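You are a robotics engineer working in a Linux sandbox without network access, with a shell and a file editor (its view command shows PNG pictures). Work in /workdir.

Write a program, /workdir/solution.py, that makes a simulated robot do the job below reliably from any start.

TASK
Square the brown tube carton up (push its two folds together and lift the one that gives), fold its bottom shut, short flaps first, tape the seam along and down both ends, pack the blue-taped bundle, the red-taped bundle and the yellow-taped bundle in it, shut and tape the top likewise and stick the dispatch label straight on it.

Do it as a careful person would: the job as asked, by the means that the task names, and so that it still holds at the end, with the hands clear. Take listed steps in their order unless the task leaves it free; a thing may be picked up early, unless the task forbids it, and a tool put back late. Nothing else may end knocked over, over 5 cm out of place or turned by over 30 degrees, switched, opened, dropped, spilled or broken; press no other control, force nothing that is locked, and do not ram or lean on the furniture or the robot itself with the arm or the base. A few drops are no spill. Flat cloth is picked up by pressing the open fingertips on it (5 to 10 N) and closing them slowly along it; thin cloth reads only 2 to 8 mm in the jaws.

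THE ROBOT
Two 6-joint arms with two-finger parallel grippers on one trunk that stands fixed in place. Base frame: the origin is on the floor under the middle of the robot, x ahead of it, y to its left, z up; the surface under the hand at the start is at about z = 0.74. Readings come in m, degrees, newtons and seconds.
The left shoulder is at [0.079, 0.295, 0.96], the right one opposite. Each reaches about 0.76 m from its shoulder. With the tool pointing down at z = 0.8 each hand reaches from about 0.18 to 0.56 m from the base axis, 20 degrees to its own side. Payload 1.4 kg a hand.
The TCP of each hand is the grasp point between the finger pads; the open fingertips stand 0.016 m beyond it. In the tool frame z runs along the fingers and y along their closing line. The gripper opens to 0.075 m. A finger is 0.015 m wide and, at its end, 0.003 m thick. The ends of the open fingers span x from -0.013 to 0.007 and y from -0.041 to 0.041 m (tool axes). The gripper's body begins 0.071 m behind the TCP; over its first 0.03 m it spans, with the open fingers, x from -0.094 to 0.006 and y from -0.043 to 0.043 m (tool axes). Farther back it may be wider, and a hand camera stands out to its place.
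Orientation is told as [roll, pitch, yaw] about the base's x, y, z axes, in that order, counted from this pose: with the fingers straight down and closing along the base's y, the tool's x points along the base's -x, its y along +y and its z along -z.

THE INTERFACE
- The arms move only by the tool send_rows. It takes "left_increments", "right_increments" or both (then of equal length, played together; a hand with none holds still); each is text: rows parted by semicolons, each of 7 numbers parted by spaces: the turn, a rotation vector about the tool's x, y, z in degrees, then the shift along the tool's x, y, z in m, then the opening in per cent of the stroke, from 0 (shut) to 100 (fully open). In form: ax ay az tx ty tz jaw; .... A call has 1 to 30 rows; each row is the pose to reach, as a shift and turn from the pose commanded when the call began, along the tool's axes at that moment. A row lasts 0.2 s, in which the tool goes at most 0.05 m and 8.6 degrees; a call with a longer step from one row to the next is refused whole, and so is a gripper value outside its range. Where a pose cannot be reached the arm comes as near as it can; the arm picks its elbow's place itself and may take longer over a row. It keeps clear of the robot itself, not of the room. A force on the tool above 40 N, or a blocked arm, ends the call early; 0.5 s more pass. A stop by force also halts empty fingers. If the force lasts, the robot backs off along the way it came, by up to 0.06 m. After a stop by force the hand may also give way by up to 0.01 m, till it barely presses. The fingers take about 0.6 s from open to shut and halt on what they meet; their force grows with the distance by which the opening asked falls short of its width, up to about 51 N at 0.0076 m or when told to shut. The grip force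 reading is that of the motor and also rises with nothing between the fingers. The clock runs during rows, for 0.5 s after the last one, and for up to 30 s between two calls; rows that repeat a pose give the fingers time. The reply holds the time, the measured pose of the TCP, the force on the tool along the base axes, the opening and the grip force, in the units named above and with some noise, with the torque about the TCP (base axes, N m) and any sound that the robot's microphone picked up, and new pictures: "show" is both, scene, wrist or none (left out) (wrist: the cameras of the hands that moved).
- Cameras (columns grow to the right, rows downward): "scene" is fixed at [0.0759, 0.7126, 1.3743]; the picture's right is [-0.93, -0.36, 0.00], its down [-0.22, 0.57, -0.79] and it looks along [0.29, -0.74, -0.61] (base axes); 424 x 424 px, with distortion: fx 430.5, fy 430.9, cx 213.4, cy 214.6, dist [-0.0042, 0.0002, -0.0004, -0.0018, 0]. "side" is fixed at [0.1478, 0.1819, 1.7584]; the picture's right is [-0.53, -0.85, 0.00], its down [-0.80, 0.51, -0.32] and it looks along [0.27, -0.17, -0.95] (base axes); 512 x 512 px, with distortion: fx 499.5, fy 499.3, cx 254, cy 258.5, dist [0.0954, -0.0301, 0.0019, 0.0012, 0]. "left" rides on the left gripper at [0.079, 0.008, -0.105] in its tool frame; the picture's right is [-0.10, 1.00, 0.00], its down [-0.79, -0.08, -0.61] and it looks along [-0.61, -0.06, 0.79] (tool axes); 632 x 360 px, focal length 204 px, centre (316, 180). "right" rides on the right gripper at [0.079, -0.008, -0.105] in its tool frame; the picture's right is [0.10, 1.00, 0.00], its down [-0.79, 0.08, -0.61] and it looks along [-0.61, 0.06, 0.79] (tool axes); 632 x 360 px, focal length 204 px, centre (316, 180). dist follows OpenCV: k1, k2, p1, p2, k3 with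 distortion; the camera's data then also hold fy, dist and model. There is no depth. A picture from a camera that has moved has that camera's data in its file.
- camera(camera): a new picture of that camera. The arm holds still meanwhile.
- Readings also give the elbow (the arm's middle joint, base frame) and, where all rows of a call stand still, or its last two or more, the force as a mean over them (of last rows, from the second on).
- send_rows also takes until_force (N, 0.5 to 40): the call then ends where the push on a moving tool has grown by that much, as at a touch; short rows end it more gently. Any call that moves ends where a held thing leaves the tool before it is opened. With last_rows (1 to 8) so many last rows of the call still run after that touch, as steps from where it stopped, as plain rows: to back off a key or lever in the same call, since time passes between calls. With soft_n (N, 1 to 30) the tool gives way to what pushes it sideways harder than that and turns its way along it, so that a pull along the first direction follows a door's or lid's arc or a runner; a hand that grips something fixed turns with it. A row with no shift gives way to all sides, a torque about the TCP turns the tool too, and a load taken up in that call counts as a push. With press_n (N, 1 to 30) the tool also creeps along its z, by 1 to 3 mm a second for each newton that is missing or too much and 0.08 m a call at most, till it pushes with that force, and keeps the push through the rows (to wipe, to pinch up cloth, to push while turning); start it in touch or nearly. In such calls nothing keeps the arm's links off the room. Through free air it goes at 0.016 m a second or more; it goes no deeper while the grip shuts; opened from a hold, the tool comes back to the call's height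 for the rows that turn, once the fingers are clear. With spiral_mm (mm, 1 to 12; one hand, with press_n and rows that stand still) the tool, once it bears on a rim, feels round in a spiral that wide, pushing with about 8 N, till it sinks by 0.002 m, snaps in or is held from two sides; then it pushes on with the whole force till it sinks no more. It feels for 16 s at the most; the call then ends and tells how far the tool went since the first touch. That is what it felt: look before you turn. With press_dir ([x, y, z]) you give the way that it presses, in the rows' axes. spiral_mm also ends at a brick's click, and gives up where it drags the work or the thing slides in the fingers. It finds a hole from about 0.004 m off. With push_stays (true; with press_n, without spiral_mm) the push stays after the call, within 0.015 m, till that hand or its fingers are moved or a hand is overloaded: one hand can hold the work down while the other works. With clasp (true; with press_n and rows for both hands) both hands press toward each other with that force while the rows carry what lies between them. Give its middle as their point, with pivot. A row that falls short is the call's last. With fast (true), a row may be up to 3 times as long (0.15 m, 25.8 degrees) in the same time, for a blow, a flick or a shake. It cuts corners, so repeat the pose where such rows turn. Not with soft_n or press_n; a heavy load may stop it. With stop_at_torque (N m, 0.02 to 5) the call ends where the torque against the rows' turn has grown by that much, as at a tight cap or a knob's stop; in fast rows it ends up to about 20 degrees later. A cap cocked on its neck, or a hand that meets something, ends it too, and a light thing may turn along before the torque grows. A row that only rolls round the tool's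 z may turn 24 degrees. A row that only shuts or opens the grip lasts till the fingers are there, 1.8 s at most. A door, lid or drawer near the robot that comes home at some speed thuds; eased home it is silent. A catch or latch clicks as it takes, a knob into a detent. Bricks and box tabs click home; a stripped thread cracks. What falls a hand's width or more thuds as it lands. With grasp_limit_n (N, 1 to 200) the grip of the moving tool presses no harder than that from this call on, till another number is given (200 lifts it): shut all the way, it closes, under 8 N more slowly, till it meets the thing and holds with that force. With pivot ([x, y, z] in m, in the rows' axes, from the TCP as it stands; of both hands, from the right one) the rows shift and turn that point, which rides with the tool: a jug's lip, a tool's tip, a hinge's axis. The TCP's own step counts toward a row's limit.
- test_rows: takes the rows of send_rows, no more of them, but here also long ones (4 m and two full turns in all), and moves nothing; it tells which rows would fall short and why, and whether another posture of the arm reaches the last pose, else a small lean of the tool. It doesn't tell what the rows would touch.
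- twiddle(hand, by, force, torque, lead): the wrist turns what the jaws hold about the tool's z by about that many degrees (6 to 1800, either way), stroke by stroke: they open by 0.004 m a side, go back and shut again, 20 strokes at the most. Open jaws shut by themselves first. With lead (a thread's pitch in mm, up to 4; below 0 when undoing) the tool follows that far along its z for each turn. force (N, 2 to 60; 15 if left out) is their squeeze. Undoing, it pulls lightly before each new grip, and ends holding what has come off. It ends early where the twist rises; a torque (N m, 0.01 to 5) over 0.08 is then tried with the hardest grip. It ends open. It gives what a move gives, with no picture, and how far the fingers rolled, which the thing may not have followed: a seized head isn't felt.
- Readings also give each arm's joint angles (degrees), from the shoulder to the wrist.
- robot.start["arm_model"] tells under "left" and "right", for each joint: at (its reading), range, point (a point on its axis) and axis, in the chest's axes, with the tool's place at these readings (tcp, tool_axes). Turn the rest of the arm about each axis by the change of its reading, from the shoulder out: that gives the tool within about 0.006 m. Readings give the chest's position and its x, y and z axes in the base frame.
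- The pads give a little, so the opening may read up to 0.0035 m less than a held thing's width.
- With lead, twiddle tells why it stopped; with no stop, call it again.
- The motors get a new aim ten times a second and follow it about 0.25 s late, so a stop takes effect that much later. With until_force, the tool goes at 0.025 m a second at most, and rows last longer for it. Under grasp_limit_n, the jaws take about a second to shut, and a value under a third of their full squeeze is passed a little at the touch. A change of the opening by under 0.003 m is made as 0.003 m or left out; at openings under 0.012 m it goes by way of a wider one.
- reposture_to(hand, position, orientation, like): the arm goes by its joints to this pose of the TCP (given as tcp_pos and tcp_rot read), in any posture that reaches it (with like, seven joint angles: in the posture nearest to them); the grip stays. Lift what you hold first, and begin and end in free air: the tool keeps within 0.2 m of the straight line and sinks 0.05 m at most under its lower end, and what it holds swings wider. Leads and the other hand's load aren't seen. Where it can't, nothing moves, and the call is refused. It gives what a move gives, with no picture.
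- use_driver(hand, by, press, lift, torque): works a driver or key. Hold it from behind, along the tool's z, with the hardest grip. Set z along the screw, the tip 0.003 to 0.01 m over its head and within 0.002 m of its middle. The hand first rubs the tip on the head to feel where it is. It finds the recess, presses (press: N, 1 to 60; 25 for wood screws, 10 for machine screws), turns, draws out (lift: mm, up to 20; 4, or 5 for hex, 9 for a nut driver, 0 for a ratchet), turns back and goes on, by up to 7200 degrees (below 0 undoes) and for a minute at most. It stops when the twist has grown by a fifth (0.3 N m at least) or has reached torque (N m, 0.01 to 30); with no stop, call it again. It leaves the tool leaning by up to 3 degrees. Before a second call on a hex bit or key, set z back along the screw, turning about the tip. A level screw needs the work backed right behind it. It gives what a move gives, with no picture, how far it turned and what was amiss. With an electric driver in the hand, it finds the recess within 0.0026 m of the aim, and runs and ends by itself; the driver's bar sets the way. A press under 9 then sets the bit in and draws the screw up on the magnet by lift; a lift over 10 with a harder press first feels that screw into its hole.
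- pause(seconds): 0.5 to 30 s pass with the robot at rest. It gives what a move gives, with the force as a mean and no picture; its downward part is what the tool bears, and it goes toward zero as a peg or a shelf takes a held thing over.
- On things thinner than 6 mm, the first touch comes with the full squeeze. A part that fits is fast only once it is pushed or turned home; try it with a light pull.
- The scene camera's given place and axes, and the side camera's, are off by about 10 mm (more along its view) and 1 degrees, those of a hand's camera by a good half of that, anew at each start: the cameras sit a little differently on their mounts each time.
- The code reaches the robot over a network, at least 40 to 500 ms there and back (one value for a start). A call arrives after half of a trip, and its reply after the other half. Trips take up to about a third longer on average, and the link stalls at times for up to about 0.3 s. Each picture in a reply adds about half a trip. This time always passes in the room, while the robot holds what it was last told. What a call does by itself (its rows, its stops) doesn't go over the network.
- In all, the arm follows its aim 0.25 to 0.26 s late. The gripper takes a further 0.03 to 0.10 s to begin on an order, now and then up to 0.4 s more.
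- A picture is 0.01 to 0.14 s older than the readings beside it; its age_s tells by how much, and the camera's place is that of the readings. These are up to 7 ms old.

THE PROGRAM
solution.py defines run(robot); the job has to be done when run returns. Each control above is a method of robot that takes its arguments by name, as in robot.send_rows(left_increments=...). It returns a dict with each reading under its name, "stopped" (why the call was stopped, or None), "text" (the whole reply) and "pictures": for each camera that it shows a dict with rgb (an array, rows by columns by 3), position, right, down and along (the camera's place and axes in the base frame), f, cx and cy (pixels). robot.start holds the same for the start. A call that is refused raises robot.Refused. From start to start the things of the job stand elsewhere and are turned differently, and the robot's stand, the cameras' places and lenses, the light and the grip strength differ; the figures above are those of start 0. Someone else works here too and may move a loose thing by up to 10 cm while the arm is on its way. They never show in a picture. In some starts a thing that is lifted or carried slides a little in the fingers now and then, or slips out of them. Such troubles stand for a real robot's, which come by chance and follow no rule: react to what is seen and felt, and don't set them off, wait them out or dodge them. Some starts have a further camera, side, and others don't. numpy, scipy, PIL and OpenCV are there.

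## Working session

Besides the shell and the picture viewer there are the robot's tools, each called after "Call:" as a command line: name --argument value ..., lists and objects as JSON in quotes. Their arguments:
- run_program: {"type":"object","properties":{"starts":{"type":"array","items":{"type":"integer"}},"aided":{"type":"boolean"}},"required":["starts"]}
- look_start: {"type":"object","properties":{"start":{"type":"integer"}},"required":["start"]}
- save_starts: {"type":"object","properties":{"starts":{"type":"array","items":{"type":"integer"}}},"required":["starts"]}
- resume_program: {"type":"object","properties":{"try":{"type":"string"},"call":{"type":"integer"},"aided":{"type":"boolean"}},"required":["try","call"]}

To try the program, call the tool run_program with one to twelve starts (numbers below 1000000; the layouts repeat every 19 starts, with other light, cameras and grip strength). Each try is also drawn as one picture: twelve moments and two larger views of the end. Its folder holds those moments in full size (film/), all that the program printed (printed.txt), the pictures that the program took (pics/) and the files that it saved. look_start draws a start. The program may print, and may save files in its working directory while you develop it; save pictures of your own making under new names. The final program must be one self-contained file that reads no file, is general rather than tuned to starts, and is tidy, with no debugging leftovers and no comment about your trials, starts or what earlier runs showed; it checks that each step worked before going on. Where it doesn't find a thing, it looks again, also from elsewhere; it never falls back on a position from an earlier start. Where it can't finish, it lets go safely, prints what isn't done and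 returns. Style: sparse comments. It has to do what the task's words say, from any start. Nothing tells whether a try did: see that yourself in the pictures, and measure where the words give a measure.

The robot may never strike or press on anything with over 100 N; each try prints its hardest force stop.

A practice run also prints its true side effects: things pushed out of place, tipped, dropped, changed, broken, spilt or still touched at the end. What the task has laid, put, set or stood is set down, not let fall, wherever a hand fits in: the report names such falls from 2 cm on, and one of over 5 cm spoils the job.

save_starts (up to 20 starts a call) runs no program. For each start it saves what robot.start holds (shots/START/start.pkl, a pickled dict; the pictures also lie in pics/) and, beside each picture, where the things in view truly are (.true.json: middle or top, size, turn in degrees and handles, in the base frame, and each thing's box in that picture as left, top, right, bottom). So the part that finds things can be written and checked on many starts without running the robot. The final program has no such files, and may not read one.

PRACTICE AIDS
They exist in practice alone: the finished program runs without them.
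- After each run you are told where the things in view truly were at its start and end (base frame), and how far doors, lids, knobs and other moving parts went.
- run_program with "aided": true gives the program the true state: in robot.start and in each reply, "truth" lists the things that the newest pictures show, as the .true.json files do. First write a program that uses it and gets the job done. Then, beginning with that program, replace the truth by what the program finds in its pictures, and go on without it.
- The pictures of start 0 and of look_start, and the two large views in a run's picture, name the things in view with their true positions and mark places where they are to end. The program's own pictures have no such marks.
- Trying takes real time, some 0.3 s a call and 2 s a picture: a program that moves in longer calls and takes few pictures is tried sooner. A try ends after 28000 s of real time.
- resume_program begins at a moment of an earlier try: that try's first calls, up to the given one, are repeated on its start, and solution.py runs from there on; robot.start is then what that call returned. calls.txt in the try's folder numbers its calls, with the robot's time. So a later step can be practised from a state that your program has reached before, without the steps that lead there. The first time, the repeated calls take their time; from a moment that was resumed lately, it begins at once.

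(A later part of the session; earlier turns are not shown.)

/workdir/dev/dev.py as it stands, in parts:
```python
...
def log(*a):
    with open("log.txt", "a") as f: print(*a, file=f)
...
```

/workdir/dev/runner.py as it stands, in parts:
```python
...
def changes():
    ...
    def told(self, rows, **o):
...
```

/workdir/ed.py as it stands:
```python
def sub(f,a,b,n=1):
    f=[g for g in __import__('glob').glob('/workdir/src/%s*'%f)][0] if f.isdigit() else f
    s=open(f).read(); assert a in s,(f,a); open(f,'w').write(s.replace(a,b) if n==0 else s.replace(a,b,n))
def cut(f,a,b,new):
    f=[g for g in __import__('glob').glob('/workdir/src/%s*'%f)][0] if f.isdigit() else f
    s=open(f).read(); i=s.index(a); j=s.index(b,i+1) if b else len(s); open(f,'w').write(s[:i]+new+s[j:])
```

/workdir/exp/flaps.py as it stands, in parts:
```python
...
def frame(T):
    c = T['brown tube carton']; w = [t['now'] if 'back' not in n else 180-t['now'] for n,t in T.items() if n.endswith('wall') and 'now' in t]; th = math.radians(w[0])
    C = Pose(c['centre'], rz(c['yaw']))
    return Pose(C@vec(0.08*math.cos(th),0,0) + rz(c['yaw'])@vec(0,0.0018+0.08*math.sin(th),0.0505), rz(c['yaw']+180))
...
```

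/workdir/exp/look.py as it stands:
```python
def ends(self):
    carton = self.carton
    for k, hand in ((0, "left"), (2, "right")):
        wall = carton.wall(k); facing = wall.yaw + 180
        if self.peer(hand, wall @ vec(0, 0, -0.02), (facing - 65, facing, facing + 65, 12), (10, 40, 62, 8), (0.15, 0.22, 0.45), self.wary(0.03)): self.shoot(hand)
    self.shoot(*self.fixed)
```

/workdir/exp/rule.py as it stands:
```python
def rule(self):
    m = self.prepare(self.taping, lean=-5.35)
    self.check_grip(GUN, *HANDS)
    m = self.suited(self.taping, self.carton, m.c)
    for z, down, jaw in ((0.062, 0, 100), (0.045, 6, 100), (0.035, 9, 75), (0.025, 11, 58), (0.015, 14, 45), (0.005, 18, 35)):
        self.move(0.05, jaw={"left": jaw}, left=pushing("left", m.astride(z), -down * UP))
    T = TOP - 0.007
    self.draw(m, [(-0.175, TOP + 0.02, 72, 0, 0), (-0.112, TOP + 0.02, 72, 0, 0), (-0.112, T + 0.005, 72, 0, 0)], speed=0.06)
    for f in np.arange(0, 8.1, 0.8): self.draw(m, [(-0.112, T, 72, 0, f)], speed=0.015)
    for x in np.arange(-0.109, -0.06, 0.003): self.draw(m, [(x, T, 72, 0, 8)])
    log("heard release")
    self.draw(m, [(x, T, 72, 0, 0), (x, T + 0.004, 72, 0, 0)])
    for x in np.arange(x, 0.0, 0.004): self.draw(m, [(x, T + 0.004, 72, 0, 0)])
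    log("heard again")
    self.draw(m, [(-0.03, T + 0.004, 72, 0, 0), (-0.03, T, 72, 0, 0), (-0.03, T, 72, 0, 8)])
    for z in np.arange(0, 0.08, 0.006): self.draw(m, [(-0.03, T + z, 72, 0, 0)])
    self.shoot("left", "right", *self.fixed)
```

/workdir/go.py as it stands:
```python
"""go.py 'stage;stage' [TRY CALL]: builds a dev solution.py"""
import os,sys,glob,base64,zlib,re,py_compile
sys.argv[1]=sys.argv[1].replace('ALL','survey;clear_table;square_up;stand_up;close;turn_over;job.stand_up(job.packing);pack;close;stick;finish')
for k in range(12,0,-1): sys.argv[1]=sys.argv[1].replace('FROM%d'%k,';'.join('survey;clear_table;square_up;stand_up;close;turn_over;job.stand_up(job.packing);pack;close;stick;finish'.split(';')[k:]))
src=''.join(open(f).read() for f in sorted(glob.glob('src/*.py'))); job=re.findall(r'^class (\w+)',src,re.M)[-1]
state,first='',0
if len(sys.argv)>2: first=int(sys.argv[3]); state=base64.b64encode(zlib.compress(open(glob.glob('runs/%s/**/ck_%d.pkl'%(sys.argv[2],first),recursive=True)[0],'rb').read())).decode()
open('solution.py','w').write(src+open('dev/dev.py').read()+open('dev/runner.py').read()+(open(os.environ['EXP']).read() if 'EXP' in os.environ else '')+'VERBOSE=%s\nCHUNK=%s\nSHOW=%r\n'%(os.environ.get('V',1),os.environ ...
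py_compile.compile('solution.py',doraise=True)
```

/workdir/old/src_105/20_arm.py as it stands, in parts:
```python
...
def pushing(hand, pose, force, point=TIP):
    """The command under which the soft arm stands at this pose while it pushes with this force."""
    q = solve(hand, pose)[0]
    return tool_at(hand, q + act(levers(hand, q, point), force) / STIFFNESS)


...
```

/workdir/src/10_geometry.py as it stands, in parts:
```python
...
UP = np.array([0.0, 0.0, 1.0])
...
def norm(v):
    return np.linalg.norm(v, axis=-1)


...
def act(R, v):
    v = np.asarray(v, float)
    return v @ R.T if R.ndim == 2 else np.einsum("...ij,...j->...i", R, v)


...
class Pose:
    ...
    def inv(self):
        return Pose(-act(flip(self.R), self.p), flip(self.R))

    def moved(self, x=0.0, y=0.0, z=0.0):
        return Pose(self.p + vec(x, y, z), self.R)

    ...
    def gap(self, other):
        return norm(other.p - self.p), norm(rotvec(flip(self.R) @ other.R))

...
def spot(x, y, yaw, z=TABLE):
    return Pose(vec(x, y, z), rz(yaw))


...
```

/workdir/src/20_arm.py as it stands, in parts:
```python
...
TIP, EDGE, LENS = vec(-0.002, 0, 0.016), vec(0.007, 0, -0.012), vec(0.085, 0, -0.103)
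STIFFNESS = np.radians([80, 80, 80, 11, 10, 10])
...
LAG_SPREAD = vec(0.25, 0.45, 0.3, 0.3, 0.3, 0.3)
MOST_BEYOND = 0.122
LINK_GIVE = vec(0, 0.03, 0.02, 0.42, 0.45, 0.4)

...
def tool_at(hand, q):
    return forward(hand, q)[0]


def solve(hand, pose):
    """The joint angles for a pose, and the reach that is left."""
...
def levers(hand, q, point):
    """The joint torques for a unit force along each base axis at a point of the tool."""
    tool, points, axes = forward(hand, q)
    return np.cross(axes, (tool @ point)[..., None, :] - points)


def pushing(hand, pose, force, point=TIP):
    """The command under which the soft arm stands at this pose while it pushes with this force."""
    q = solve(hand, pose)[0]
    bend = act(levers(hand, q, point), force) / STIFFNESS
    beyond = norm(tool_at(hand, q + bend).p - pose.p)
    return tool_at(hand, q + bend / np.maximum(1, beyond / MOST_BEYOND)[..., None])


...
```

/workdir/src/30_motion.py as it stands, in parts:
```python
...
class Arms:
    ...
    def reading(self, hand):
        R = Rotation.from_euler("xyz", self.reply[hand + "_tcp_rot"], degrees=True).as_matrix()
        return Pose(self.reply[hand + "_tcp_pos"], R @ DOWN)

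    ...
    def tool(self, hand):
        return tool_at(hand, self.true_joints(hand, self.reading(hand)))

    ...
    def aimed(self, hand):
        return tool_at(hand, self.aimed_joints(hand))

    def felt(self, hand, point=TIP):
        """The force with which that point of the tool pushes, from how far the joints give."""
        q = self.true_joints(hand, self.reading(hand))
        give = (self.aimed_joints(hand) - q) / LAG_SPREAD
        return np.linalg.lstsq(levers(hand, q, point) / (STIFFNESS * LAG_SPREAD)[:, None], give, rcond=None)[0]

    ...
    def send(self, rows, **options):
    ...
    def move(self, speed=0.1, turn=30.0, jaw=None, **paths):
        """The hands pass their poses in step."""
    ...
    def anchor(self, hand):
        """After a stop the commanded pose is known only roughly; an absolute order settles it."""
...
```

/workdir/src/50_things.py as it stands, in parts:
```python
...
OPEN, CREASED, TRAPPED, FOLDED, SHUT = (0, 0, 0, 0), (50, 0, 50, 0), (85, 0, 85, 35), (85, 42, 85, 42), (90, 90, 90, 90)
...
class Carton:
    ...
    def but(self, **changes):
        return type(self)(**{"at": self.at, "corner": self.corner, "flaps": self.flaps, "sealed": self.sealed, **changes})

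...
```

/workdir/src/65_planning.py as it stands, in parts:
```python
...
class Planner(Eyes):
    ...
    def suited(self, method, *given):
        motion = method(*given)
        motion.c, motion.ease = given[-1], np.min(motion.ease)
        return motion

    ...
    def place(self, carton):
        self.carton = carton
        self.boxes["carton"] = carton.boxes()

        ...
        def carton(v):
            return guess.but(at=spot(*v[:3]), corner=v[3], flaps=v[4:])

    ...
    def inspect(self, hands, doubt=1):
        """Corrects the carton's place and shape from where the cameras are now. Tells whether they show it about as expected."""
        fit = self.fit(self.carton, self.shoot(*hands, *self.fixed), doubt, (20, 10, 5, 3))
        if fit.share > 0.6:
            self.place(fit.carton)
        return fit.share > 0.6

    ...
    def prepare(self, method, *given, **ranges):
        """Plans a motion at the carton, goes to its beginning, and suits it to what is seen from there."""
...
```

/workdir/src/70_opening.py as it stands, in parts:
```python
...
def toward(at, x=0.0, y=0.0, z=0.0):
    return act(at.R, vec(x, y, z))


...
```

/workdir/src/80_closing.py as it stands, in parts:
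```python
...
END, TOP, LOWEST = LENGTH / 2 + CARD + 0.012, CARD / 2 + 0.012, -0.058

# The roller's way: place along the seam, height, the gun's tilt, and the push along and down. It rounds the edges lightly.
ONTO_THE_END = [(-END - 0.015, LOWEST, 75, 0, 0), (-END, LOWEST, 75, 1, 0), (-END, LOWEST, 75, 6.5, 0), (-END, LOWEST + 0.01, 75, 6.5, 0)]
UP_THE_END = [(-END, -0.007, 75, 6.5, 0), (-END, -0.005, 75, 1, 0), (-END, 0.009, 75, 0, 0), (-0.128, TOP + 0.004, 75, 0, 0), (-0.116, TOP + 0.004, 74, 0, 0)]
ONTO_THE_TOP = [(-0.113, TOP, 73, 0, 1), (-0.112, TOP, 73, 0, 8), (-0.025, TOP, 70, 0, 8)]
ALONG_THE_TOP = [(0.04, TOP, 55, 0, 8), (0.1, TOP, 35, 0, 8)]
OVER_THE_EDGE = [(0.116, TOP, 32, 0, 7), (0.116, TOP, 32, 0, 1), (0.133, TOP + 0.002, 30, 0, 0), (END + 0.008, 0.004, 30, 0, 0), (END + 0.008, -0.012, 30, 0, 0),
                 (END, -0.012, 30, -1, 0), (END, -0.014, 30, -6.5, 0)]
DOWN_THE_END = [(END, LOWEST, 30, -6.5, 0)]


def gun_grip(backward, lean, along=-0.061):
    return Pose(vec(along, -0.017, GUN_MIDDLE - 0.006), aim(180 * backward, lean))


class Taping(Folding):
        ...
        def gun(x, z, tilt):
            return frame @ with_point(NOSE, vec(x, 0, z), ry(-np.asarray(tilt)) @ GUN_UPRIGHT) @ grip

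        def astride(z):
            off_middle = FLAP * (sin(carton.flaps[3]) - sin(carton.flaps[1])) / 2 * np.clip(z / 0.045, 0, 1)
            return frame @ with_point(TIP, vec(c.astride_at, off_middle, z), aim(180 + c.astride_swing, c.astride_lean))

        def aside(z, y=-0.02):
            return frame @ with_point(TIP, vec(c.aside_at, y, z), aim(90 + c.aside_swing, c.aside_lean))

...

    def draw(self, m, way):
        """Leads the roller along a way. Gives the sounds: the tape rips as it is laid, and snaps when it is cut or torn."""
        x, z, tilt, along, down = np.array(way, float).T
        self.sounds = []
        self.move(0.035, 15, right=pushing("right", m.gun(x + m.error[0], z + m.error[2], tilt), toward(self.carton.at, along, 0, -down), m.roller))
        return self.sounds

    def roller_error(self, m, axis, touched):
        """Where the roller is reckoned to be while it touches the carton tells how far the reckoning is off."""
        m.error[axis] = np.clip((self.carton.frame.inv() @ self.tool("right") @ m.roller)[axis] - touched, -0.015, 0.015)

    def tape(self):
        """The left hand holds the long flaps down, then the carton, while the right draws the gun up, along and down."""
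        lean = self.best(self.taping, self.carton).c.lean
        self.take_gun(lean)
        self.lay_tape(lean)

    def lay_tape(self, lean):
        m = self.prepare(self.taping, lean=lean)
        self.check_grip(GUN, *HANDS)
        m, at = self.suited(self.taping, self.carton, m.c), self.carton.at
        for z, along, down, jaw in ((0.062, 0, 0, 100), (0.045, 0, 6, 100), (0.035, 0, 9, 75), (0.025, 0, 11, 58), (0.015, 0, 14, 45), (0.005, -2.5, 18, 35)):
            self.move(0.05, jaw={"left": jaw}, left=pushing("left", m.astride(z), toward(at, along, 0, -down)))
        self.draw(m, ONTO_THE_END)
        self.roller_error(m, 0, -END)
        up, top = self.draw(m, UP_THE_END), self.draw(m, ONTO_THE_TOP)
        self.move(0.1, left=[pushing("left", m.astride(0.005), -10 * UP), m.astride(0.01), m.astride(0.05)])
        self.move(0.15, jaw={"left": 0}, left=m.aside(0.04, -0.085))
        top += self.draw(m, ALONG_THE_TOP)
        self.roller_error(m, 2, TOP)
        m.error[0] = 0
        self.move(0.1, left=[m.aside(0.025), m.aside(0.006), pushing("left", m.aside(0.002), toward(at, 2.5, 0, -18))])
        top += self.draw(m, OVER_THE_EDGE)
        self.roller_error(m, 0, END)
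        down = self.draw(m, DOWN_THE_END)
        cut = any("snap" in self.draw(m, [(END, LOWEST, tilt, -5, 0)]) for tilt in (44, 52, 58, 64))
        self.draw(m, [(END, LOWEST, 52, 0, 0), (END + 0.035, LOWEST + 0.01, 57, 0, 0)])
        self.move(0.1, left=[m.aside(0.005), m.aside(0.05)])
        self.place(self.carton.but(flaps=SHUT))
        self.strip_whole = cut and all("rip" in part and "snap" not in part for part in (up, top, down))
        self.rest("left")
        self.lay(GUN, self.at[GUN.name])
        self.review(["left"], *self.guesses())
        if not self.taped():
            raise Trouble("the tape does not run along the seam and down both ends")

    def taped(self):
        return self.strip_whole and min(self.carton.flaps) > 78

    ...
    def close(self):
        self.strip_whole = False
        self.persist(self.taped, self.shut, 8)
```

Call:
resume_program --try "107_start4" --call 366 --aided true

```text
start 4: the program ran to its end; ended at 659 s after 23 calls; force stops 0; side effects: tube carton back bottom is still touched; tube carton front bottom is still touched; tc gun is still touched; picture: runs/112_start4/film.png
truly, at the start (base frame, m): brown tube carton middle [0.343, -0.011, 0.742], turned -71.0 degrees; blue-taped bundle middle [0.445, 0.186, 0.758], turned -94.0 degrees; brown tube carton inside top [0.301, -0.025, 0.823], turned -71.0 degrees; red-taped bundle middle [0.477, 0.265, 0.758], turned -89.0 degrees; yellow-taped bundle middle [0.498, 0.382, 0.758], turned 109.0 degrees; dispatch label middle [0.705, -0.185, 0.815], turned -101.0 degrees; brown tube carton front bottom flap middle [0.256, -0.04, 0.742], turned to 0.0 degrees (shut 90.0, open 0.0); brown tube carton left bottom flap middle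 [0.247, -0.001, 0.748], turned to 0.0 degrees (shut 90.0, open 0.0); brown tube carton left wall middle [0.33, 0.027, 0.748], turned to 2.0 degrees (shut 90.0, open 0.0); brown tube carton back bottom flap middle [0.308, -0.192, 0.751], turned to 0.0 degrees (shut 90.0, open 0.0); brown tube carton back wall middle [0.394, -0.162, 0.751], turned to 178.0 degrees (shut 90.0, open 0.0); brown tube carton left top flap middle [0.413, 0.055, 0.748], turned to 0.0 degrees (shut 90.0, open 0.0); brown tube carton front top flap middle [0.429, 0.019, 0.742], turned to 0.0 degrees (shut 90.0, open 0.0); brown tube carton back top flap middle [0.481, -0.133, 0.751], turned to 0.0 degrees (shut 90.0, open 0.0); blue tape gun middle [0.443, -0.398, 0.769], turned 5.0 degrees
truly, at the end (base frame, m): brown tube carton middle [0.423, -0.17, 0.871], turned -25.0 degrees; blue-taped bundle middle [0.421, 0.499, 0.758], turned -107.0 degrees; brown tube carton inside top [0.457, -0.096, 0.916], turned -25.0 degrees; red-taped bundle middle [0.431, 0.582, 0.758], turned -108.0 degrees; yellow-taped bundle middle [0.437, 0.666, 0.758], turned -108.0 degrees; dispatch label middle [0.705, -0.185, 0.815], turned -101.0 degrees; brown tube carton left bottom flap middle [0.384, -0.062, 0.919], turned to 88.9 degrees (shut 90.0, open 0.0); brown tube carton front bottom flap middle [0.439, -0.135, 0.935], turned to 71.3 degrees (shut 90.0, open 0.0); brown tube carton back bottom flap middle [0.475, -0.058, 0.931], turned to 76.7 degrees (shut 90.0, open 0.0); blue tape gun middle [0.61, -0.177, 1.046], turned -49.0 degrees; brown tube carton left wall middle [0.347, -0.045, 0.871], turned to 89.9 degrees (shut 90.0, open 0.0); brown tube carton right bottom flap middle [0.531, -0.13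, 0.919], turned to 88.9 degrees (shut 90.0, open 0.0); brown tube carton back wall middle [0.492, -0.022, 0.871], turned to 90.1 degrees (shut 90.0, open 0.0); brown tube carton right wall middle [0.568, -0.147, 0.871], turned to 89.9 degrees (shut 90.0, open 0.0); brown tube carton left top flap middle [0.348, -0.045, 0.784], turned to 1.1 degrees (shut 90.0, open 0.0); brown tube carton back top flap middle [0.492, -0.022, 0.78], turned to 0.2 degrees (shut 90.0, open 0.0)
truly, parts that move: brown tube carton front bottom flap turns from 90 (shut) to 0 (open) degrees: 0 at the start, 0 to 90.3 on the way, 71.3 at the end; brown tube carton left bottom flap turns from 90 (shut) to 0 (open) degrees: 0 at the start, 0 to 90 on the way, 88.9 at the end; brown tube carton left wall turns from 90 (shut) to 0 (open) degrees: 2 at the start, 2 to 89.9 on the way, 89.9 at the end; brown tube carton back bottom flap turns from 90 (shut) to 0 (open) degrees: 0 at the start, 0 to 90.3 on the way, 76.7 at the end; brown tube carton back wall turns from 90 (shut) to 0 (open) degrees: 178 at the start, 90.1 to 178 on the way, 90.1 at the end; brown tube carton left top flap turns from 90 (shut) to 0 (open) degrees: 0 at the start, 0 to 1.2 on the way, 1.1 at the end; brown tube carton front top flap turns from 90 (shut) to 0 (open) degrees: 0 at the start, 0 to 1.4 on the way, 1.4 at the end; brown tube carton back top flap turns from 90 (shut) to 0 (open) degrees: 0 at the start, -0.4 to 0.2 on the way, 0.2 at the end
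TROUBLE block(job) a move was cut short (stopped in row 3 (left hand): the arm was blocked (hand on something outside); the commanded pose is now the measured one)
```

```bash
cd /workdir && grep "heard\|TROUB\|stopped" runs/112_start4/log.txt | sed 's/heard //; s/  */ /g; s/\[ /[/g' | cut -c1-170 | head -c 6000
```

```text
start gap 0.115 21.1 [0.2 5.3 4.4 11.2 -2.2 0.3] [-1.4 -0.4 -15.9] [66.1 2.1 1.4] [-0.9, 1.1, 14.3] gun(621 -176 1079 -28) b(421 499 758 -107) car(423 -170 871 -25) bb90 
along -1 gap 0.112 21.1 [0.2 5.3 3.5 12.1 -2.2 0.3] [0.2 -0.7 -14.3] [62.7 1.4 1.8] [-1.7, 1.9, 14.1] 
along -2 gap 0.108 20.0 [0. 5.1 3.6 11.2 -2.1 0.2] [-0.2 -0.5 -13.8] [60.2 -1.2 1.8] [-0.3, 0.7, 14.1] 
along -3 gap 0.104 19.1 [-0.1 4.9 3.5 10.6 -1.9 0.1] [-0.3 -0.5 -13.1] [58.5 -1.3 2.1] [-0.7, 0.1, 12.5] 
along -4 gap 0.100 18.4 [0.1 4.7 3.3 10.2 -2.1 0. ] [-0.7 -0.3 -13.1] [56.5 -2.3 2.7] [0.3, -0.5, 12.0] 
along -5 gap 0.096 17.3 [0. 4.5 3.4 9.3 -1.9 -0.1] [-1.2 -0.2 -12.7] [53.9 -4.8 2.6] [-3.3, 2.0, 10.8] 
along -6 gap 0.093 16.7 [-0.1 4.2 3.4 9. -1.7 -0. ] [-0.8 -0.3 -11.8] [51.3 -4.1 3.2] [-0.1, -1.0, 11.2] 
along -7 gap 0.089 16.1 [-0. 4.1 3.1 8.9 -1.7 -0.1] [-0.6 -0.3 -11.2] [48.4 -6. 3.9] [1.0, -1.5, 10.2] 
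along -4 gap 0.101 18.8 [-0.4 4.5 3.3 10.8 -2.2 -0.1] [1.2 -0.3 -11.7] [53.7 -3.5 2.6] [-0.3, 0.7, 11.4] 
 <389 send_rows> stopped in row 3 (left hand): the arm was blocked (hand on something outside); the commanded pose is now the measured one
 389 TROUBLE in move: a move was cut short (stopped in row 3 (left hand): the arm 
```

```bash
cd /workdir && cat > exp/block.py <<'E'
def block(self):
    global MOST_BEYOND
    m = self.prepare(self.taping, lean=-5.35)
    at = self.carton.at
    def rep(tag):
        a, b = self.told["left"], self.reading("left")
        log("heard", tag, "gap %.3f %.1f" % a.gap(b), np.round(solve("left", a)[0] - solve("left", b)[0], 1), np.round(at.R.T @ self.felt("left"), 1), np.round(1000 * (self.carton.frame.inv() @ self.tool("left") @ TIP), 1), self.reply["left_force"], changes())
    MOST_BEYOND = 1
    for lean in (40, 20):
        m.c.astride_lean = lean
        self.anchor("left")
        for z, down, jaw in ((0.09, 0, 100), (0.062, 0, 100), (0.045, 6, 100), (0.035, 9, 75), (0.025, 10, 58), (0.015, 10, 45), (0.005, 10, 35)):
            self.move(0.05, jaw={"left": jaw}, left=pushing("left", m.astride(z), -down * UP))
        try:
            for down in np.arange(11, 30, 1.0 if lean > 30 else 1.5):
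                p = pushing("left", m.astride(0.005), -down * UP)
                self.move(0.05, left=[p.moved(x=0.0003 * (k % 2)) for k in range(12)]); rep("down %.1f" % down)
        except Trouble: pass
    self.anchor("left")
    m.c.astride_lean = 40
    for z, down, jaw in ((0.09, 0, 100), (0.062, 0, 100), (0.045, 6, 100), (0.035, 9, 75), (0.025, 10, 58), (0.015, 10, 45), (0.005, 10, 35)):
        self.move(0.05, jaw={"left": jaw}, left=pushing("left", m.astride(z), -down * UP))
    for k in range(2):
        self.send({"left": [(self.told["left"], 35)] * 15}, press_n=24, push_stays=True, press_dir=list(-self.told["left"].R[2])); rep("press")
    self.move(0.05, right=self.aimed("right").moved(z=0.02)); rep("stays")
E
EXP=exp/block.py V=0 python3 go.py 'block(job)' 107_start4 366
```

```text
(no output)
```

Call:
resume_program --try "107_start4" --call 366 --aided true

```text
start 4: the program ran to its end; ended at 791 s after 67 calls; force stops 0; side effects: tube carton front bottom is still touched; tc gun is still touched; tube carton back bottom is still touched; picture: runs/113_start4/film.png
truly, at the start (base frame, m): brown tube carton middle [0.343, -0.011, 0.742], turned -71.0 degrees; blue-taped bundle middle [0.445, 0.186, 0.758], turned -94.0 degrees; brown tube carton inside top [0.301, -0.025, 0.823], turned -71.0 degrees; red-taped bundle middle [0.477, 0.265, 0.758], turned -89.0 degrees; yellow-taped bundle middle [0.498, 0.382, 0.758], turned 109.0 degrees; dispatch label middle [0.705, -0.185, 0.815], turned -101.0 degrees; brown tube carton front bottom flap middle [0.256, -0.04, 0.742], turned to 0.0 degrees (shut 90.0, open 0.0); brown tube carton left bottom flap middle [0.247, -0.001, 0.748], turned to 0.0 degrees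 (shut 90.0, open 0.0); brown tube carton left wall middle [0.33, 0.027, 0.748], turned to 2.0 degrees (shut 90.0, open 0.0); brown tube carton back bottom flap middle [0.308, -0.192, 0.751], turned to 0.0 degrees (shut 90.0, open 0.0); brown tube carton back wall middle [0.394, -0.162, 0.751], turned to 178.0 degrees (shut 90.0, open 0.0); brown tube carton left top flap middle [0.413, 0.055, 0.748], turned to 0.0 degrees (shut 90.0, open 0.0); brown tube carton front top flap middle [0.429, 0.019, 0.742], turned to 0.0 degrees (shut 90.0, open 0.0); brown tube carton back top flap middle [0.481, -0.133, 0.751], turned to 0.0 degrees (shut 90.0, open 0.0); blue tape gun middle [0.443, -0.398, 0.769], turned 5.0 degrees
truly, at the end (base frame, m): brown tube carton middle [0.475, -0.234, 0.871], turned -22.0 degrees; blue-taped bundle middle [0.421, 0.499, 0.758], turned -107.0 degrees; brown tube carton inside top [0.506, -0.158, 0.916], turned -22.0 degrees; red-taped bundle middle [0.431, 0.582, 0.758], turned -108.0 degrees; yellow-taped bundle middle [0.437, 0.666, 0.758], turned -108.0 degrees; dispatch label middle [0.705, -0.185, 0.815], turned -101.0 degrees; brown tube carton front bottom flap middle [0.487, -0.204, 0.947], turned to 52.6 degrees (shut 90.0, open 0.0); brown tube carton back bottom flap middle [0.524, -0.113, 0.945], turned to 55.4 degrees (shut 90.0, open 0.0); brown tube carton left bottom flap middle [0.431, -0.127, 0.92], turned to 87.6 degrees (shut 90.0, open 0.0); blue tape gun middle [0.634, -0.184, 1.085], turned -31.0 degrees; brown tube carton right bottom flap middle [0.581, -0.189, 0.92], turned to 87.4 degrees (shut 90.0, open 0.0); brown tube carton back wall middle [0.537, -0.082, 0.871], turned to 89.9 degrees (shut 90.0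, open 0.0); brown tube carton left wall middle [0.393, -0.112, 0.871], turned to 90.1 degrees (shut 90.0, open 0.0); brown tube carton right wall middle [0.618, -0.204, 0.871], turned to 90.1 degrees (shut 90.0, open 0.0); brown tube carton left top flap middle [0.394, -0.112, 0.784], turned to 1.1 degrees (shut 90.0, open 0.0); brown tube carton back top flap middle [0.537, -0.083, 0.78], turned to 0.6 degrees (shut 90.0, open 0.0)
truly, parts that move: brown tube carton front bottom flap turns from 90 (shut) to 0 (open) degrees: 0 at the start, 0 to 90.3 on the way, 52.6 at the end; brown tube carton left bottom flap turns from 90 (shut) to 0 (open) degrees: 0 at the start, 0 to 90 on the way, 87.6 at the end; brown tube carton left wall turns from 90 (shut) to 0 (open) degrees: 2 at the start, 2 to 90.1 on the way, 90.1 at the end; brown tube carton back bottom flap turns from 90 (shut) to 0 (open) degrees: 0 at the start, 0 to 90.3 on the way, 55.4 at the end; brown tube carton back wall turns from 90 (shut) to 0 (open) degrees: 178 at the start, 89.9 to 178 on the way, 89.9 at the end; brown tube carton left top flap turns from 90 (shut) to 0 (open) degrees: 0 at the start, 0 to 1.2 on the way, 1.1 at the end; brown tube carton front top flap turns from 90 (shut) to 0 (open) degrees: 0 at the start, 0 to 1.4 on the way, 1.4 at the end; brown tube carton back top flap turns from 90 (shut) to 0 (open) degrees: 0 at the start, -0.4 to 0.7 on the way, 0.6 at the end
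```

```bash
cd /workdir && grep "heard\|TROUB\|stopped\|send_rows" runs/113_start4/log.txt | sed 's/heard //; s/  */ /g; s/\[ /[/g' | cut -c1-150 | head -c 6000
```

```text
down 11.0 gap 0.069 12.4 [0.6 6. 1. 5.4 -0.9 0.5] [-2.3 -0.3 -12.3] [78.9 -1.4 2.9] [-1.9, 0.6, 14.9] gun(621 -176 1079 -28) b(421 499 758 -107) car(4
down 12.0 gap 0.075 13.5 [0.5 6.2 1.4 5.8 -0.9 0.5] [-2.6 -0.3 -13.5] [79.2 -1.2 2.6] [-2.4, 2.1, 14.3] 
down 13.0 gap 0.081 14.6 [0.5 6.5 1.7 6.4 -1. 0.4] [-2.5 -0.3 -14.4] [79.4 -1.3 2.1] [-3.6, 1.9, 15.7] 
down 14.0 gap 0.087 15.8 [0.5 6.7 2. 6.9 -1.1 0.4] [-2.5 -0.3 -15.4] [79.4 -1.3 1.6] [-3.1, 2.1, 16.9] 
down 15.0 gap 0.093 16.9 [0.6 7. 2.3 7.4 -1.3 0.4] [-2.6 -0.3 -16.6] [79.8 -1.1 1.4] [-1.4, -0.2, 19.4] 
down 16.0 gap 0.098 18.1 [0.5 7.5 2.3 8.2 -1.4 0.4] [-2.2 -0.5 -17. ] [80.5 -1.4 0.5] [-5.0, 3.5, 18.3] 
down 17.0 gap 0.103 19.3 [0.5 7.8 2.5 8.9 -1.5 0.4] [-2.2 -0.5 -18. ] [81. -1.3 -0. ] [-2.0, 0.9, 20.2] 
down 18.0 gap 0.109 19.9 [0.6 7.7 3.6 8.5 -1.7 0.5] [-3.3 -0.3 -20.3] [81.5 -0.8 -0.5] [-2.9, 1.8, 20.0] 
down 19.0 gap 0.114 21.2 [0.6 8.2 3.3 9.5 -1.7 0.5] [-2.5 -0.5 -20.3] [82.3 -1.2 -1.9] [-3.8, 3.4, 21.3] 
down 20.0 gap 0.118 22.3 [0.6 8.6 3.3 10.3 -1.9 0.5] [-2.1 -0.6 -20.8] [83.1 -1.5 -2.9] [-2.9, 2.0, 22.3] 
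down 21.0 gap 0.121 23.2 [0.6 8.4 3.5 11.1 -2. 0.4] [-1.3 -0.8 -20.7] [83.4 -1.4 -6.8] [-3.5, 0.9, 23.7] 
down 22.0 gap 0.127 24.3 [0.6 8.7 3.9 11.6 -2.2 0.5] [-1.4 -0.8 -21.9] [83.7 -1.1 -7.1] [-2.0, 0.4, 22.0] 
down 23.0 gap 0.132 25.7 [0.6 9.2 3.5 12.9 -2.1 0.4] [-0.4 -1.1 -21.6] [84. -1.1 -8.5] [-2.9, 2.3, 22.7] 
down 24.0 gap 0.137 26.8 [0.6 9.3 4.1 13.2 -2.4 0.5] [-0.7 -1. -23.1] [84.1 -0.8 -8.9] [-1.0, 0.6, 24.0] 
down 25.0 gap 0.143 27.9 [0.7 9.6 4.4 13.7 -2.5 0.6] [-0.7 -1. -24.2] [84.4 -0.5 -9.2] [-2.1, 2.2, 24.7] 
down 26.0 gap 0.148 29.3 [0.7 10. 4.4 14.7 -2.6 0.5] [-0.3 -1.2 -24.7] [84.5 -0.5 -9.5] [-2.1, 0.8, 26.3] 
down 27.0 gap 0.154 30.4 [0.6 10.3 4.9 15.1 -2.7 0.5] [-0.4 -1.2 -25.9] [84.6 -0.8 -9.8] [-2.6, 1.0, 27.1] 
down 28.0 gap 0.159 31.5 [0.6 10.5 5.3 15.5 -2.6 0.5] [-0.5 -1.2 -27. ] [84.7 -0.5 -10.1] [-2.0, 0.5, 28.1] 
down 29.0 gap 0.165 32.7 [0.6 10.8 5.5 16.2 -2.8 0.5] [-0.3 -1.3 -27.9] [84.8 -0.3 -10.5] [-1.4, 1.6, 29.2] 
down 11.0 gap 0.174 32.9 [0.7 19. -4. 17.7 -1.4 1.1] [0.3 -0.1 -21.4] [32. 16.9 120.8] [0.3, 0.1, 1.1] car(426 -175 871 -24) bb52 fb53 lb87 rb87
down 12.5 gap 0.176 32.9 [0.7 18.4 -2.3 16.7 -1.4 1.1] [-1.3 0.5 -23.5] [31.9 17. 116.6] [-1.2, 1.6, -2.0] 
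down 14.0 gap 0.175 33.0 [0.7 18.2 -2.1 16.7 -1.3 1.2] [-1. 0.3 -23.7] [32.9 17.6 109. ] [-3.3, 4.6, -3.6] 
down 15.5 gap 0.176 33.0 [0.7 17.6 -0.7 16. -1.3 1.2] [-1.8 0.6 -25.3] [32.8 17.9 103.4] [1.1, -1.4, 1.1] 
down 17.0 gap 0.174 32.7 [0.6 17. 0.1 15.4 -1.3 1.1] [-2. 0.7 -26.1] [33.6 16.9 95. ] [0.5, -0.3, 0.7] 
down 18.5 gap 0.176 33.0 [0.6 16.8 1.1 15. -1.1 1.2] [-2.6 0.8 -27.6] [34.6 16.8 90. ] [0.7, -0.1, -0.5] 
down 20.0 gap 0.176 33.0 [0.6 16.5 1.6 14.8 -1.2 1.2] [-2.5 0.8 -28.4] [35.5 16.5 83.6] [-0.2, -0.4, -0.3] 
down 21.5 gap 0.175 32.7 [0.7 15.7 2.9 14. -1.2 1.2] [-2.8 0.9 -29.6] [36.5 17.2 75.2] [1.1, -1.4, 0.9] 
down 23.0 gap 0.177 33.0 [0.5 15.4 3.9 13.7 -0.9 1.1] [-3.2 1. -31. ] [36.8 16.9 70.7] [1.5, -0.6, 0.1] 
down 24.5 gap 0.177 33.1 [0.5 15.3 4.2 13.5 -0.9 1.1] [-3. 0.9 -31.7] [38.2 16. 64.6] [-7.2, 7.2, -4.0] 
down 26.0 gap 0.177 32.7 [0.7 14.3 6.1 12.3 -1.1 1.1] [-3.8 1.2 -34. ] [39.6 16.6 57.8] [-1.8, 1.5, -1.5] 
down 27.5 gap 0.177 32.9 [0.6 14.2 6.5 12.1 -1.2 1.2] [-3.7 1.1 -35. ] [41. 15.7 52.8] [-2.3, 2.8, -0.7] 
down 29.0 gap 0.179 33.1 [0.5 13.7 7.6 11.8 -0.9 1.1] [-3.7 1.1 -36.4] [41.2 15.6 47.1] [-4.5, 5.0, -3.8] 
press gap 0.136 32.7 [0.7 3.2 -1.7 31.2 -3.2 -0.6] [30.6 -7.8 -1.7] [5. 31.3 37.2] [-0.8, 1.1, -0.6] 
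press gap 0.187 42.9 [0.3 -8.7 6.6 45.2 -3.1 -0.8] [73.1 -20.1 8.1] [-58.3 61.1 30.1] [-2.8, 2.4, 7.0] gun(628 -178 1083 -26) car(468 -227 871 -23) bb
stays gap 0.196 44.3 [0.3 -11. 8.8 46.6 -3.4 -0.7] [80. -21.7 8.9] [-68.6 65.7 28.4] [-6.6, 7.0, 7.3] gun(634 -184 1085 -31) car(475 -234 871 -22)
```

```bash
cd /workdir
cat > /tmp/e.py <<'E'
from ed import *
cut('80',"# The roller's way: place","def gun_grip",'''# The roller's way: place along the seam, height, the gun's tilt, and the push along and down. It rounds the edges lightly.
UP_THE_END = [(-END - 0.015, LOWEST, 75, 0, 0), (-END, LOWEST, 75, 1, 0), (-END, LOWEST, 75, 5.5, 0), (-END, -0.007, 75, 5.5, 0)]
ONTO_THE_TOP = [(-END, -0.005, 75, 1, 0), (-END, 0.009, 75, 0, 0), (-0.128, TOP + 0.004, 75, 0, 0), (-0.114, TOP + 0.004, 74, 0, 0),
                (-0.11, TOP, 73, 0, 1), (-0.109, TOP, 73, 0, 7.5), (-0.025, TOP, 70, 0, 7.5)]
ALONG_THE_TOP = [(0.04, TOP, 55, 0, 7.5), (0.1, TOP, 35, 0, 7.5)]
OVER_THE_EDGE = [(0.116, TOP, 32, 0, 7), (0.116, TOP, 32, 0, 1), (0.133, TOP + 0.002, 30, 0, 0), (END + 0.008, 0.004, 30, 0, 0), (END + 0.008, -0.012, 30, 0, 0),
                 (END, -0.012, 30, -1, 0), (END, -0.014, 30, -5.5, 0)]
DOWN_THE_END = [(END, LOWEST, 30, -5.5, 0)]


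''')
cut('80',"    def draw(self","    def tape(self",'''    def draw(self, m, way):
        """Leads the roller along a way. Gives the sounds: the tape rips as it is laid, and snaps when it is cut or torn."""
        x, z, tilt, along, down = np.array(way, float).T
        self.sounds = []
        self.move(0.035, 15, right=pushing("right", m.gun(x, z, tilt), toward(self.carton.at, self.firmness * along, 0, -down), m.roller))
        return self.sounds

    def follow(self, m, axis, touched):
        """Takes the carton to be where the roller touches it: it may have slid, and the reckoning is a little off."""
        error = (self.carton.frame.inv() @ self.tool("right") @ m.roller)[axis] - touched
        self.place(self.carton.but(at=self.carton.at.along(*np.clip(error, -0.012, (0.05, 0, 0.012)) * np.eye(3)[axis])))
        return self.suited(self.taping, self.carton, m.c)

''')
cut('80',"        m, at = self.suited","        cut = any",'''        m = self.suited(self.taping, self.carton, m.c)
        for z, down, jaw in ((0.062, 0, 100), (0.045, 6, 100), (0.035, 9, 75), (0.025, 11, 58), (0.015, 12, 45), (0.005, 12, 35)):
            self.move(0.05, jaw={"left": jaw}, left=pushing("left", m.astride(z), -down * UP))
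        self.bear_down(m.astride(0.003))
        up = self.draw(m, UP_THE_END)
        m = self.follow(m, 0, -END)
        self.draw(m, ONTO_THE_TOP[:1])
        self.move(0.2, left=pushing("left", m.astride(0.003), -13 * UP))
        top = self.draw(m, ONTO_THE_TOP[1:])
        self.move(0.1, left=[m.astride(0.01), m.astride(0.05)])
        self.move(0.15, jaw={"left": 0}, left=m.aside(0.04, -0.085))
        self.place(self.carton.but(flaps=SHUT))
        self.inspect(["left"])
        top += self.draw(self.suited(self.taping, self.carton, m.c), ALONG_THE_TOP)
        m = self.follow(m, 2, TOP)
        self.move(0.1, left=[m.aside(0.025), m.aside(0.008), pushing("left", m.aside(0.002), -12 * UP)])
        self.bear_down(m.aside(0.002))
        top += self.draw(m, OVER_THE_EDGE)
        down = self.draw(m, DOWN_THE_END)
''')
sub('80','''        self.move(0.1, left=[m.aside(0.005), m.aside(0.05)])
        self.place(self.carton.but(flaps=SHUT))
''','''        self.move(0.2, left=[m.aside(0.005), m.aside(0.05)])
        self.place(self.carton.but(at=spot(*self.carton.at.p[:2], self.carton.at.yaw)))
''')
sub('80','''        if not self.taped():
            raise''','''        if not self.taped():
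            self.firmness = min(1.3, self.firmness + 0.1)
            raise''')
sub('80',"    def tape(self):",'''    def bear_down(self, pose):
        """The last newtons come in short steps, since a long push on something firm ends as blocked."""
        for down in (15.5, 19):
            self.move(0.2, left=pushing("left", pose, -down * UP))

    def tape(self):''')
sub('80',"        self.strip_whole = False\n","        self.strip_whole, self.firmness = False, 1.1 if self.carton.sealed else 1.0\n")
sub('20',"    beyond = norm(tool_at(hand, q + bend).p - pose.p)\n    return tool_at(hand, q + bend / np.maximum(1, beyond / MOST_BEYOND)[..., None])","    return tool_at(hand, q + bend)")
sub('20',"MOST_BEYOND = 0.122\n","")
sub('20',"    bend = act(levers(hand, q, point), force) / STIFFNESS\n    return tool_at(hand, q + bend)","    return tool_at(hand, q + act(levers(hand, q, point), force) / STIFFNESS)")
E
./py /tmp/e.py && EXP=exp/look.py CHUNK=6 python3 go.py 'setattr(job,"firmness",1);job.lay_tape(-5.35);ends(job)' 107_start4 366; cat > tl <<'E'
#!/bin/bash
d=${1:+runs/$1}; d=${d:-$(ls -dt runs/* | head -1)}
sed -n '/LAY_TAPE/,/taped/p' $d/log.txt | grep "true \[\|heard\|TROUBLE\|stopped\|reach\|SLID\|taped\| L\[\|inspect" | sed 's/ *<[0-9]* send_rows> heard:/>>/; s/  */ /g; s/\[ /[/g; s/ n\[[^|]*|/ |/; s/true //; s/gun([^)]*)//' | cut -c1-${W:-130}
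E
```

```text
(no output)
```

Call:
resume_program --try "107_start4" --call 366 --aided true

```text
start 4: the program ran to its end; ended at 652 s after 20 calls; force stops 0; side effects: tube carton back bottom is still touched; tube carton front bottom is still touched; tc gun is still touched; picture: runs/114_start4/film.png
truly, at the start (base frame, m): brown tube carton middle [0.343, -0.011, 0.742], turned -71.0 degrees; blue-taped bundle middle [0.445, 0.186, 0.758], turned -94.0 degrees; brown tube carton inside top [0.301, -0.025, 0.823], turned -71.0 degrees; red-taped bundle middle [0.477, 0.265, 0.758], turned -89.0 degrees; yellow-taped bundle middle [0.498, 0.382, 0.758], turned 109.0 degrees; dispatch label middle [0.705, -0.185, 0.815], turned -101.0 degrees; brown tube carton front bottom flap middle [0.256, -0.04, 0.742], turned to 0.0 degrees (shut 90.0, open 0.0); brown tube carton left bottom flap middle [0.247, -0.001, 0.748], turned to 0.0 degrees (shut 90.0, open 0.0); brown tube carton left wall middle [0.33, 0.027, 0.748], turned to 2.0 degrees (shut 90.0, open 0.0); brown tube carton back bottom flap middle [0.308, -0.192, 0.751], turned to 0.0 degrees (shut 90.0, open 0.0); brown tube carton back wall middle [0.394, -0.162, 0.751], turned to 178.0 degrees (shut 90.0, open 0.0); brown tube carton left top flap middle [0.413, 0.055, 0.748], turned to 0.0 degrees (shut 90.0, open 0.0); brown tube carton front top flap middle [0.429, 0.019, 0.742], turned to 0.0 degrees (shut 90.0, open 0.0); brown tube carton back top flap middle [0.481, -0.133, 0.751], turned to 0.0 degrees (shut 90.0, open 0.0); blue tape gun middle [0.443, -0.398, 0.769], turned 5.0 degrees
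truly, at the end (base frame, m): brown tube carton middle [0.423, -0.171, 0.871], turned -24.0 degrees; blue-taped bundle middle [0.421, 0.499, 0.758], turned -107.0 degrees; brown tube carton inside top [0.457, -0.096, 0.916], turned -24.0 degrees; red-taped bundle middle [0.431, 0.582, 0.758], turned -108.0 degrees; yellow-taped bundle middle [0.437, 0.666, 0.758], turned -108.0 degrees; dispatch label middle [0.705, -0.185, 0.815], turned -101.0 degrees; brown tube carton left bottom flap middle [0.383, -0.063, 0.919], turned to 89.0 degrees (shut 90.0, open 0.0); brown tube carton front bottom flap middle [0.439, -0.135, 0.933], turned to 74.5 degrees (shut 90.0, open 0.0); brown tube carton back bottom flap middle [0.475, -0.058, 0.93], turned to 78.3 degrees (shut 90.0, open 0.0); blue tape gun middle [0.61, -0.176, 1.047], turned -46.0 degrees; brown tube carton left wall middle [0.346, -0.046, 0.871], turned to 89.8 degrees (shut 90.0, open 0.0); brown tube carton back wall middle [0.491, -0.022, 0.871], turned to 90.2 degrees (shut 90.0, open 0.0); brown tube carton right bottom flap middle [0.531, -0.13, 0.919], turned to 89.0 degrees (shut 90.0, open 0.0); brown tube carton left top flap middle [0.347, -0.046, 0.784], turned to 1.1 degrees (shut 90.0, open 0.0); brown tube carton right wall middle [0.568, -0.146, 0.871], turned to 89.8 degrees (shut 90.0, open 0.0); brown tube carton back top flap middle [0.491, -0.022, 0.78], turned to 0.7 degrees (shut 90.0, open 0.0)
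truly, parts that move: brown tube carton front bottom flap turns from 90 (shut) to 0 (open) degrees: 0 at the start, 0 to 90.3 on the way, 74.5 at the end; brown tube carton left bottom flap turns from 90 (shut) to 0 (open) degrees: 0 at the start, 0 to 90 on the way, 89 at the end; brown tube carton left wall turns from 90 (shut) to 0 (open) degrees: 2 at the start, 2 to 89.8 on the way, 89.8 at the end; brown tube carton back bottom flap turns from 90 (shut) to 0 (open) degrees: 0 at the start, 0 to 90.3 on the way, 78.3 at the end; brown tube carton back wall turns from 90 (shut) to 0 (open) degrees: 178 at the start, 90.2 to 178 on the way, 90.2 at the end; brown tube carton left top flap turns from 90 (shut) to 0 (open) degrees: 0 at the start, 0 to 1.2 on the way, 1.1 at the end; brown tube carton front top flap turns from 90 (shut) to 0 (open) degrees: 0 at the start, 0 to 1.4 on the way, 1.4 at the end; brown tube carton back top flap turns from 90 (shut) to 0 (open) degrees: 0 at the start, -0.4 to 0.7 on the way, 0.7 at the end
TROUBLE job.lay_tape(-5.35) a move was cut short (stopped in row 1 (left hand): the arm was blocked (hand on something outside); the commanded pose is now the measured one)
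```

```bash
cd /workdir && ./tl | head -c 6000
```

```text
 369 L[274 402 984.8] f[-0.3 -0. 1.6] w75.0  b(421 499 758 -107) car(423 -172 871 -24) bb49 fb49 ft1 lb87 lt1 lw90 rb87 rt1 lab(70
 374 inspect True C(0.451 -0.090 156.4) c90 f[83 51 79 49] share [0.91] n 460 true(0.423 -0.172 0.871 -24.0)
 379 L[393 -63 983.6] f[0.7 -0.5 -0.9] w75.0 bt-0
 380 L[387 -58 952.8] f[1.1 -0.3 -5.4] w75.0 bb61 fb63
 381 L[385 -56 939.8] f[0.1 0.3 -7.1] w56.1 bb76 fb78 lb89 rb89
 382 L[383 -55 928.1] f[0.6 -0.2 -9.5] w42.8 bb88 fb90
 383 L[388 -62 926.2] f[0.7 0.1 -11.5] w33.8 
 384 L[391 -66 924.8] f[1. -0.1 -12.8] w25.8 bb90
 385 L[389 -67 923.0] f[1.9 -0.6 -17.2] w25.8 
 <386 send_rows> stopped in row 1 (left hand): the arm was blocked (hand on something outside); the commanded pose is now the meas
 386 L[407 -78 947.0] f[0. 0. 0.] w25.8  bb78 fb74
 386 TROUBLE in move: a move was cut short (stopped in row 1 (left hand): the arm 
```

```bash
cd /workdir && cat > /tmp/e.py <<'E'
from ed import *
sub('80','''come in short steps, since a long push on something firm ends as blocked."""
        for down in (15.5, 19):
            self.move(0.2, left=pushing("left", pose, -down * UP))
''','''come quickly, since a long push on something firm ends as blocked."""
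        self.move(0.24, 42, left=pushing("left", pose, -17.5 * UP))
''')
sub('80','pushing("left", m.astride(0.003), -13 * UP)','pushing("left", m.astride(0.003), -12 * UP)')
sub('80','(0.015, 12, 45), (0.005, 12, 35)','(0.015, 11, 45), (0.005, 11, 35)')
sub('80','pushing("left", m.aside(0.002), -12 * UP)','pushing("left", m.aside(0.002), -11 * UP)')
E
./py /tmp/e.py && EXP=exp/look.py CHUNK=6 python3 go.py 'setattr(job,"firmness",1);job.lay_tape(-5.35);ends(job)' 107_start4 366
```

```text
(no output)
```

Call:
resume_program --try "107_start4" --call 366 --aided true

```text
start 4: the program ran to its end; ended at 652 s after 19 calls; force stops 0; side effects: tube carton back bottom is still touched; tube carton front bottom is still touched; tc gun is still touched; picture: runs/115_start4/film.png
truly, at the start (base frame, m): brown tube carton middle [0.343, -0.011, 0.742], turned -71.0 degrees; blue-taped bundle middle [0.445, 0.186, 0.758], turned -94.0 degrees; brown tube carton inside top [0.301, -0.025, 0.823], turned -71.0 degrees; red-taped bundle middle [0.477, 0.265, 0.758], turned -89.0 degrees; yellow-taped bundle middle [0.498, 0.382, 0.758], turned 109.0 degrees; dispatch label middle [0.705, -0.185, 0.815], turned -101.0 degrees; brown tube carton front bottom flap middle [0.256, -0.04, 0.742], turned to 0.0 degrees (shut 90.0, open 0.0); brown tube carton left bottom flap middle [0.247, -0.001, 0.748], turned to 0.0 degrees (shut 90.0, open 0.0); brown tube carton left wall middle [0.33, 0.027, 0.748], turned to 2.0 degrees (shut 90.0, open 0.0); brown tube carton back bottom flap middle [0.308, -0.192, 0.751], turned to 0.0 degrees (shut 90.0, open 0.0); brown tube carton back wall middle [0.394, -0.162, 0.751], turned to 178.0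 degrees (shut 90.0, open 0.0); brown tube carton left top flap middle [0.413, 0.055, 0.748], turned to 0.0 degrees (shut 90.0, open 0.0); brown tube carton front top flap middle [0.429, 0.019, 0.742], turned to 0.0 degrees (shut 90.0, open 0.0); brown tube carton back top flap middle [0.481, -0.133, 0.751], turned to 0.0 degrees (shut 90.0, open 0.0); blue tape gun middle [0.443, -0.398, 0.769], turned 5.0 degrees
truly, at the end (base frame, m): brown tube carton middle [0.423, -0.17, 0.871], turned -24.0 degrees; blue-taped bundle middle [0.421, 0.499, 0.758], turned -107.0 degrees; brown tube carton inside top [0.457, -0.096, 0.916], turned -24.0 degrees; red-taped bundle middle [0.431, 0.582, 0.758], turned -108.0 degrees; yellow-taped bundle middle [0.437, 0.666, 0.758], turned -108.0 degrees; dispatch label middle [0.705, -0.185, 0.815], turned -101.0 degrees; brown tube carton left bottom flap middle [0.383, -0.062, 0.919], turned to 89.0 degrees (shut 90.0, open 0.0); brown tube carton front bottom flap middle [0.44, -0.135, 0.933], turned to 73.9 degrees (shut 90.0, open 0.0); brown tube carton back bottom flap middle [0.475, -0.058, 0.93], turned to 78.4 degrees (shut 90.0, open 0.0); blue tape gun middle [0.611, -0.177, 1.047], turned -47.0 degrees; brown tube carton left wall middle [0.346, -0.045, 0.871], turned to 89.8 degrees (shut 90.0, open 0.0); brown tube carton back wall middle [0.491, -0.021, 0.871], turned to 90.2 degrees (shut 90.0, open 0.0); brown tube carton right bottom flap middle [0.531, -0.129, 0.919], turned to 89.0 degrees (shut 90.0, open 0.0); brown tube carton left top flap middle [0.347, -0.046, 0.784], turned to 1.1 degrees (shut 90.0, open 0.0); brown tube carton right wall middle [0.568, -0.146, 0.871], turned to 89.8 degrees (shut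 90.0, open 0.0); brown tube carton back top flap middle [0.491, -0.022, 0.78], turned to 0.7 degrees (shut 90.0, open 0.0)
truly, parts that move: brown tube carton front bottom flap turns from 90 (shut) to 0 (open) degrees: 0 at the start, 0 to 90.3 on the way, 73.9 at the end; brown tube carton left bottom flap turns from 90 (shut) to 0 (open) degrees: 0 at the start, 0 to 90 on the way, 89 at the end; brown tube carton left wall turns from 90 (shut) to 0 (open) degrees: 2 at the start, 2 to 89.8 on the way, 89.8 at the end; brown tube carton back bottom flap turns from 90 (shut) to 0 (open) degrees: 0 at the start, 0 to 90.3 on the way, 78.4 at the end; brown tube carton back wall turns from 90 (shut) to 0 (open) degrees: 178 at the start, 90.2 to 178 on the way, 90.2 at the end; brown tube carton left top flap turns from 90 (shut) to 0 (open) degrees: 0 at the start, 0 to 1.2 on the way, 1.1 at the end; brown tube carton front top flap turns from 90 (shut) to 0 (open) degrees: 0 at the start, 0 to 1.4 on the way, 1.4 at the end; brown tube carton back top flap turns from 90 (shut) to 0 (open) degrees: 0 at the start, -0.4 to 0.7 on the way, 0.7 at the end
TROUBLE job.lay_tape(-5.35) a move was cut short (stopped in row 2 (left hand): the arm was blocked (hand on something outside); the commanded pose is now the measured one)
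```

```bash
cd /workdir && ./tl | head -c 6000
```

```text
 369 L[274 402 984.8] f[-0.3 -0. 1.6] w75.0  b(421 499 758 -107) car(423 -172 871 -24) bb49 fb49 ft1 lb87 lt1 lw90 rb87 rt1 lab(70
 374 inspect True C(0.450 -0.089 156.3) c89 f[83 51 80 49] share [0.92] n 470 true(0.423 -0.172 0.871 -24.0)
 379 L[390 -64 983.2] f[0.2 0.1 -0.3] w75.0 bt-0
 380 L[386 -57 953.0] f[1.6 -0.7 -5.8] w75.0 bb61 fb63
 381 L[383 -56 939.5] f[-0.3 0.6 -6.7] w56.1 bb77 fb79 lb89 rb89
 382 L[382 -55 928.3] f[1.1 -0.3 -10.1] w43.0 bb88 fb90
 383 L[385 -60 926.6] f[1.4 -0.3 -11.3] w34.0 bb90
 384 L[389 -65 925.7] f[2.2 -0.8 -12.8] w26.0 
 <385 send_rows> stopped in row 2 (left hand): the arm was blocked (hand on something outside); the commanded pose is now the meas
 385 L[405 -77 947.1] f[0. 0. 0.] w26.0  bb78 fb74
 385 TROUBLE in move: a move was cut short (stopped in row 2 (left hand): the arm 
```

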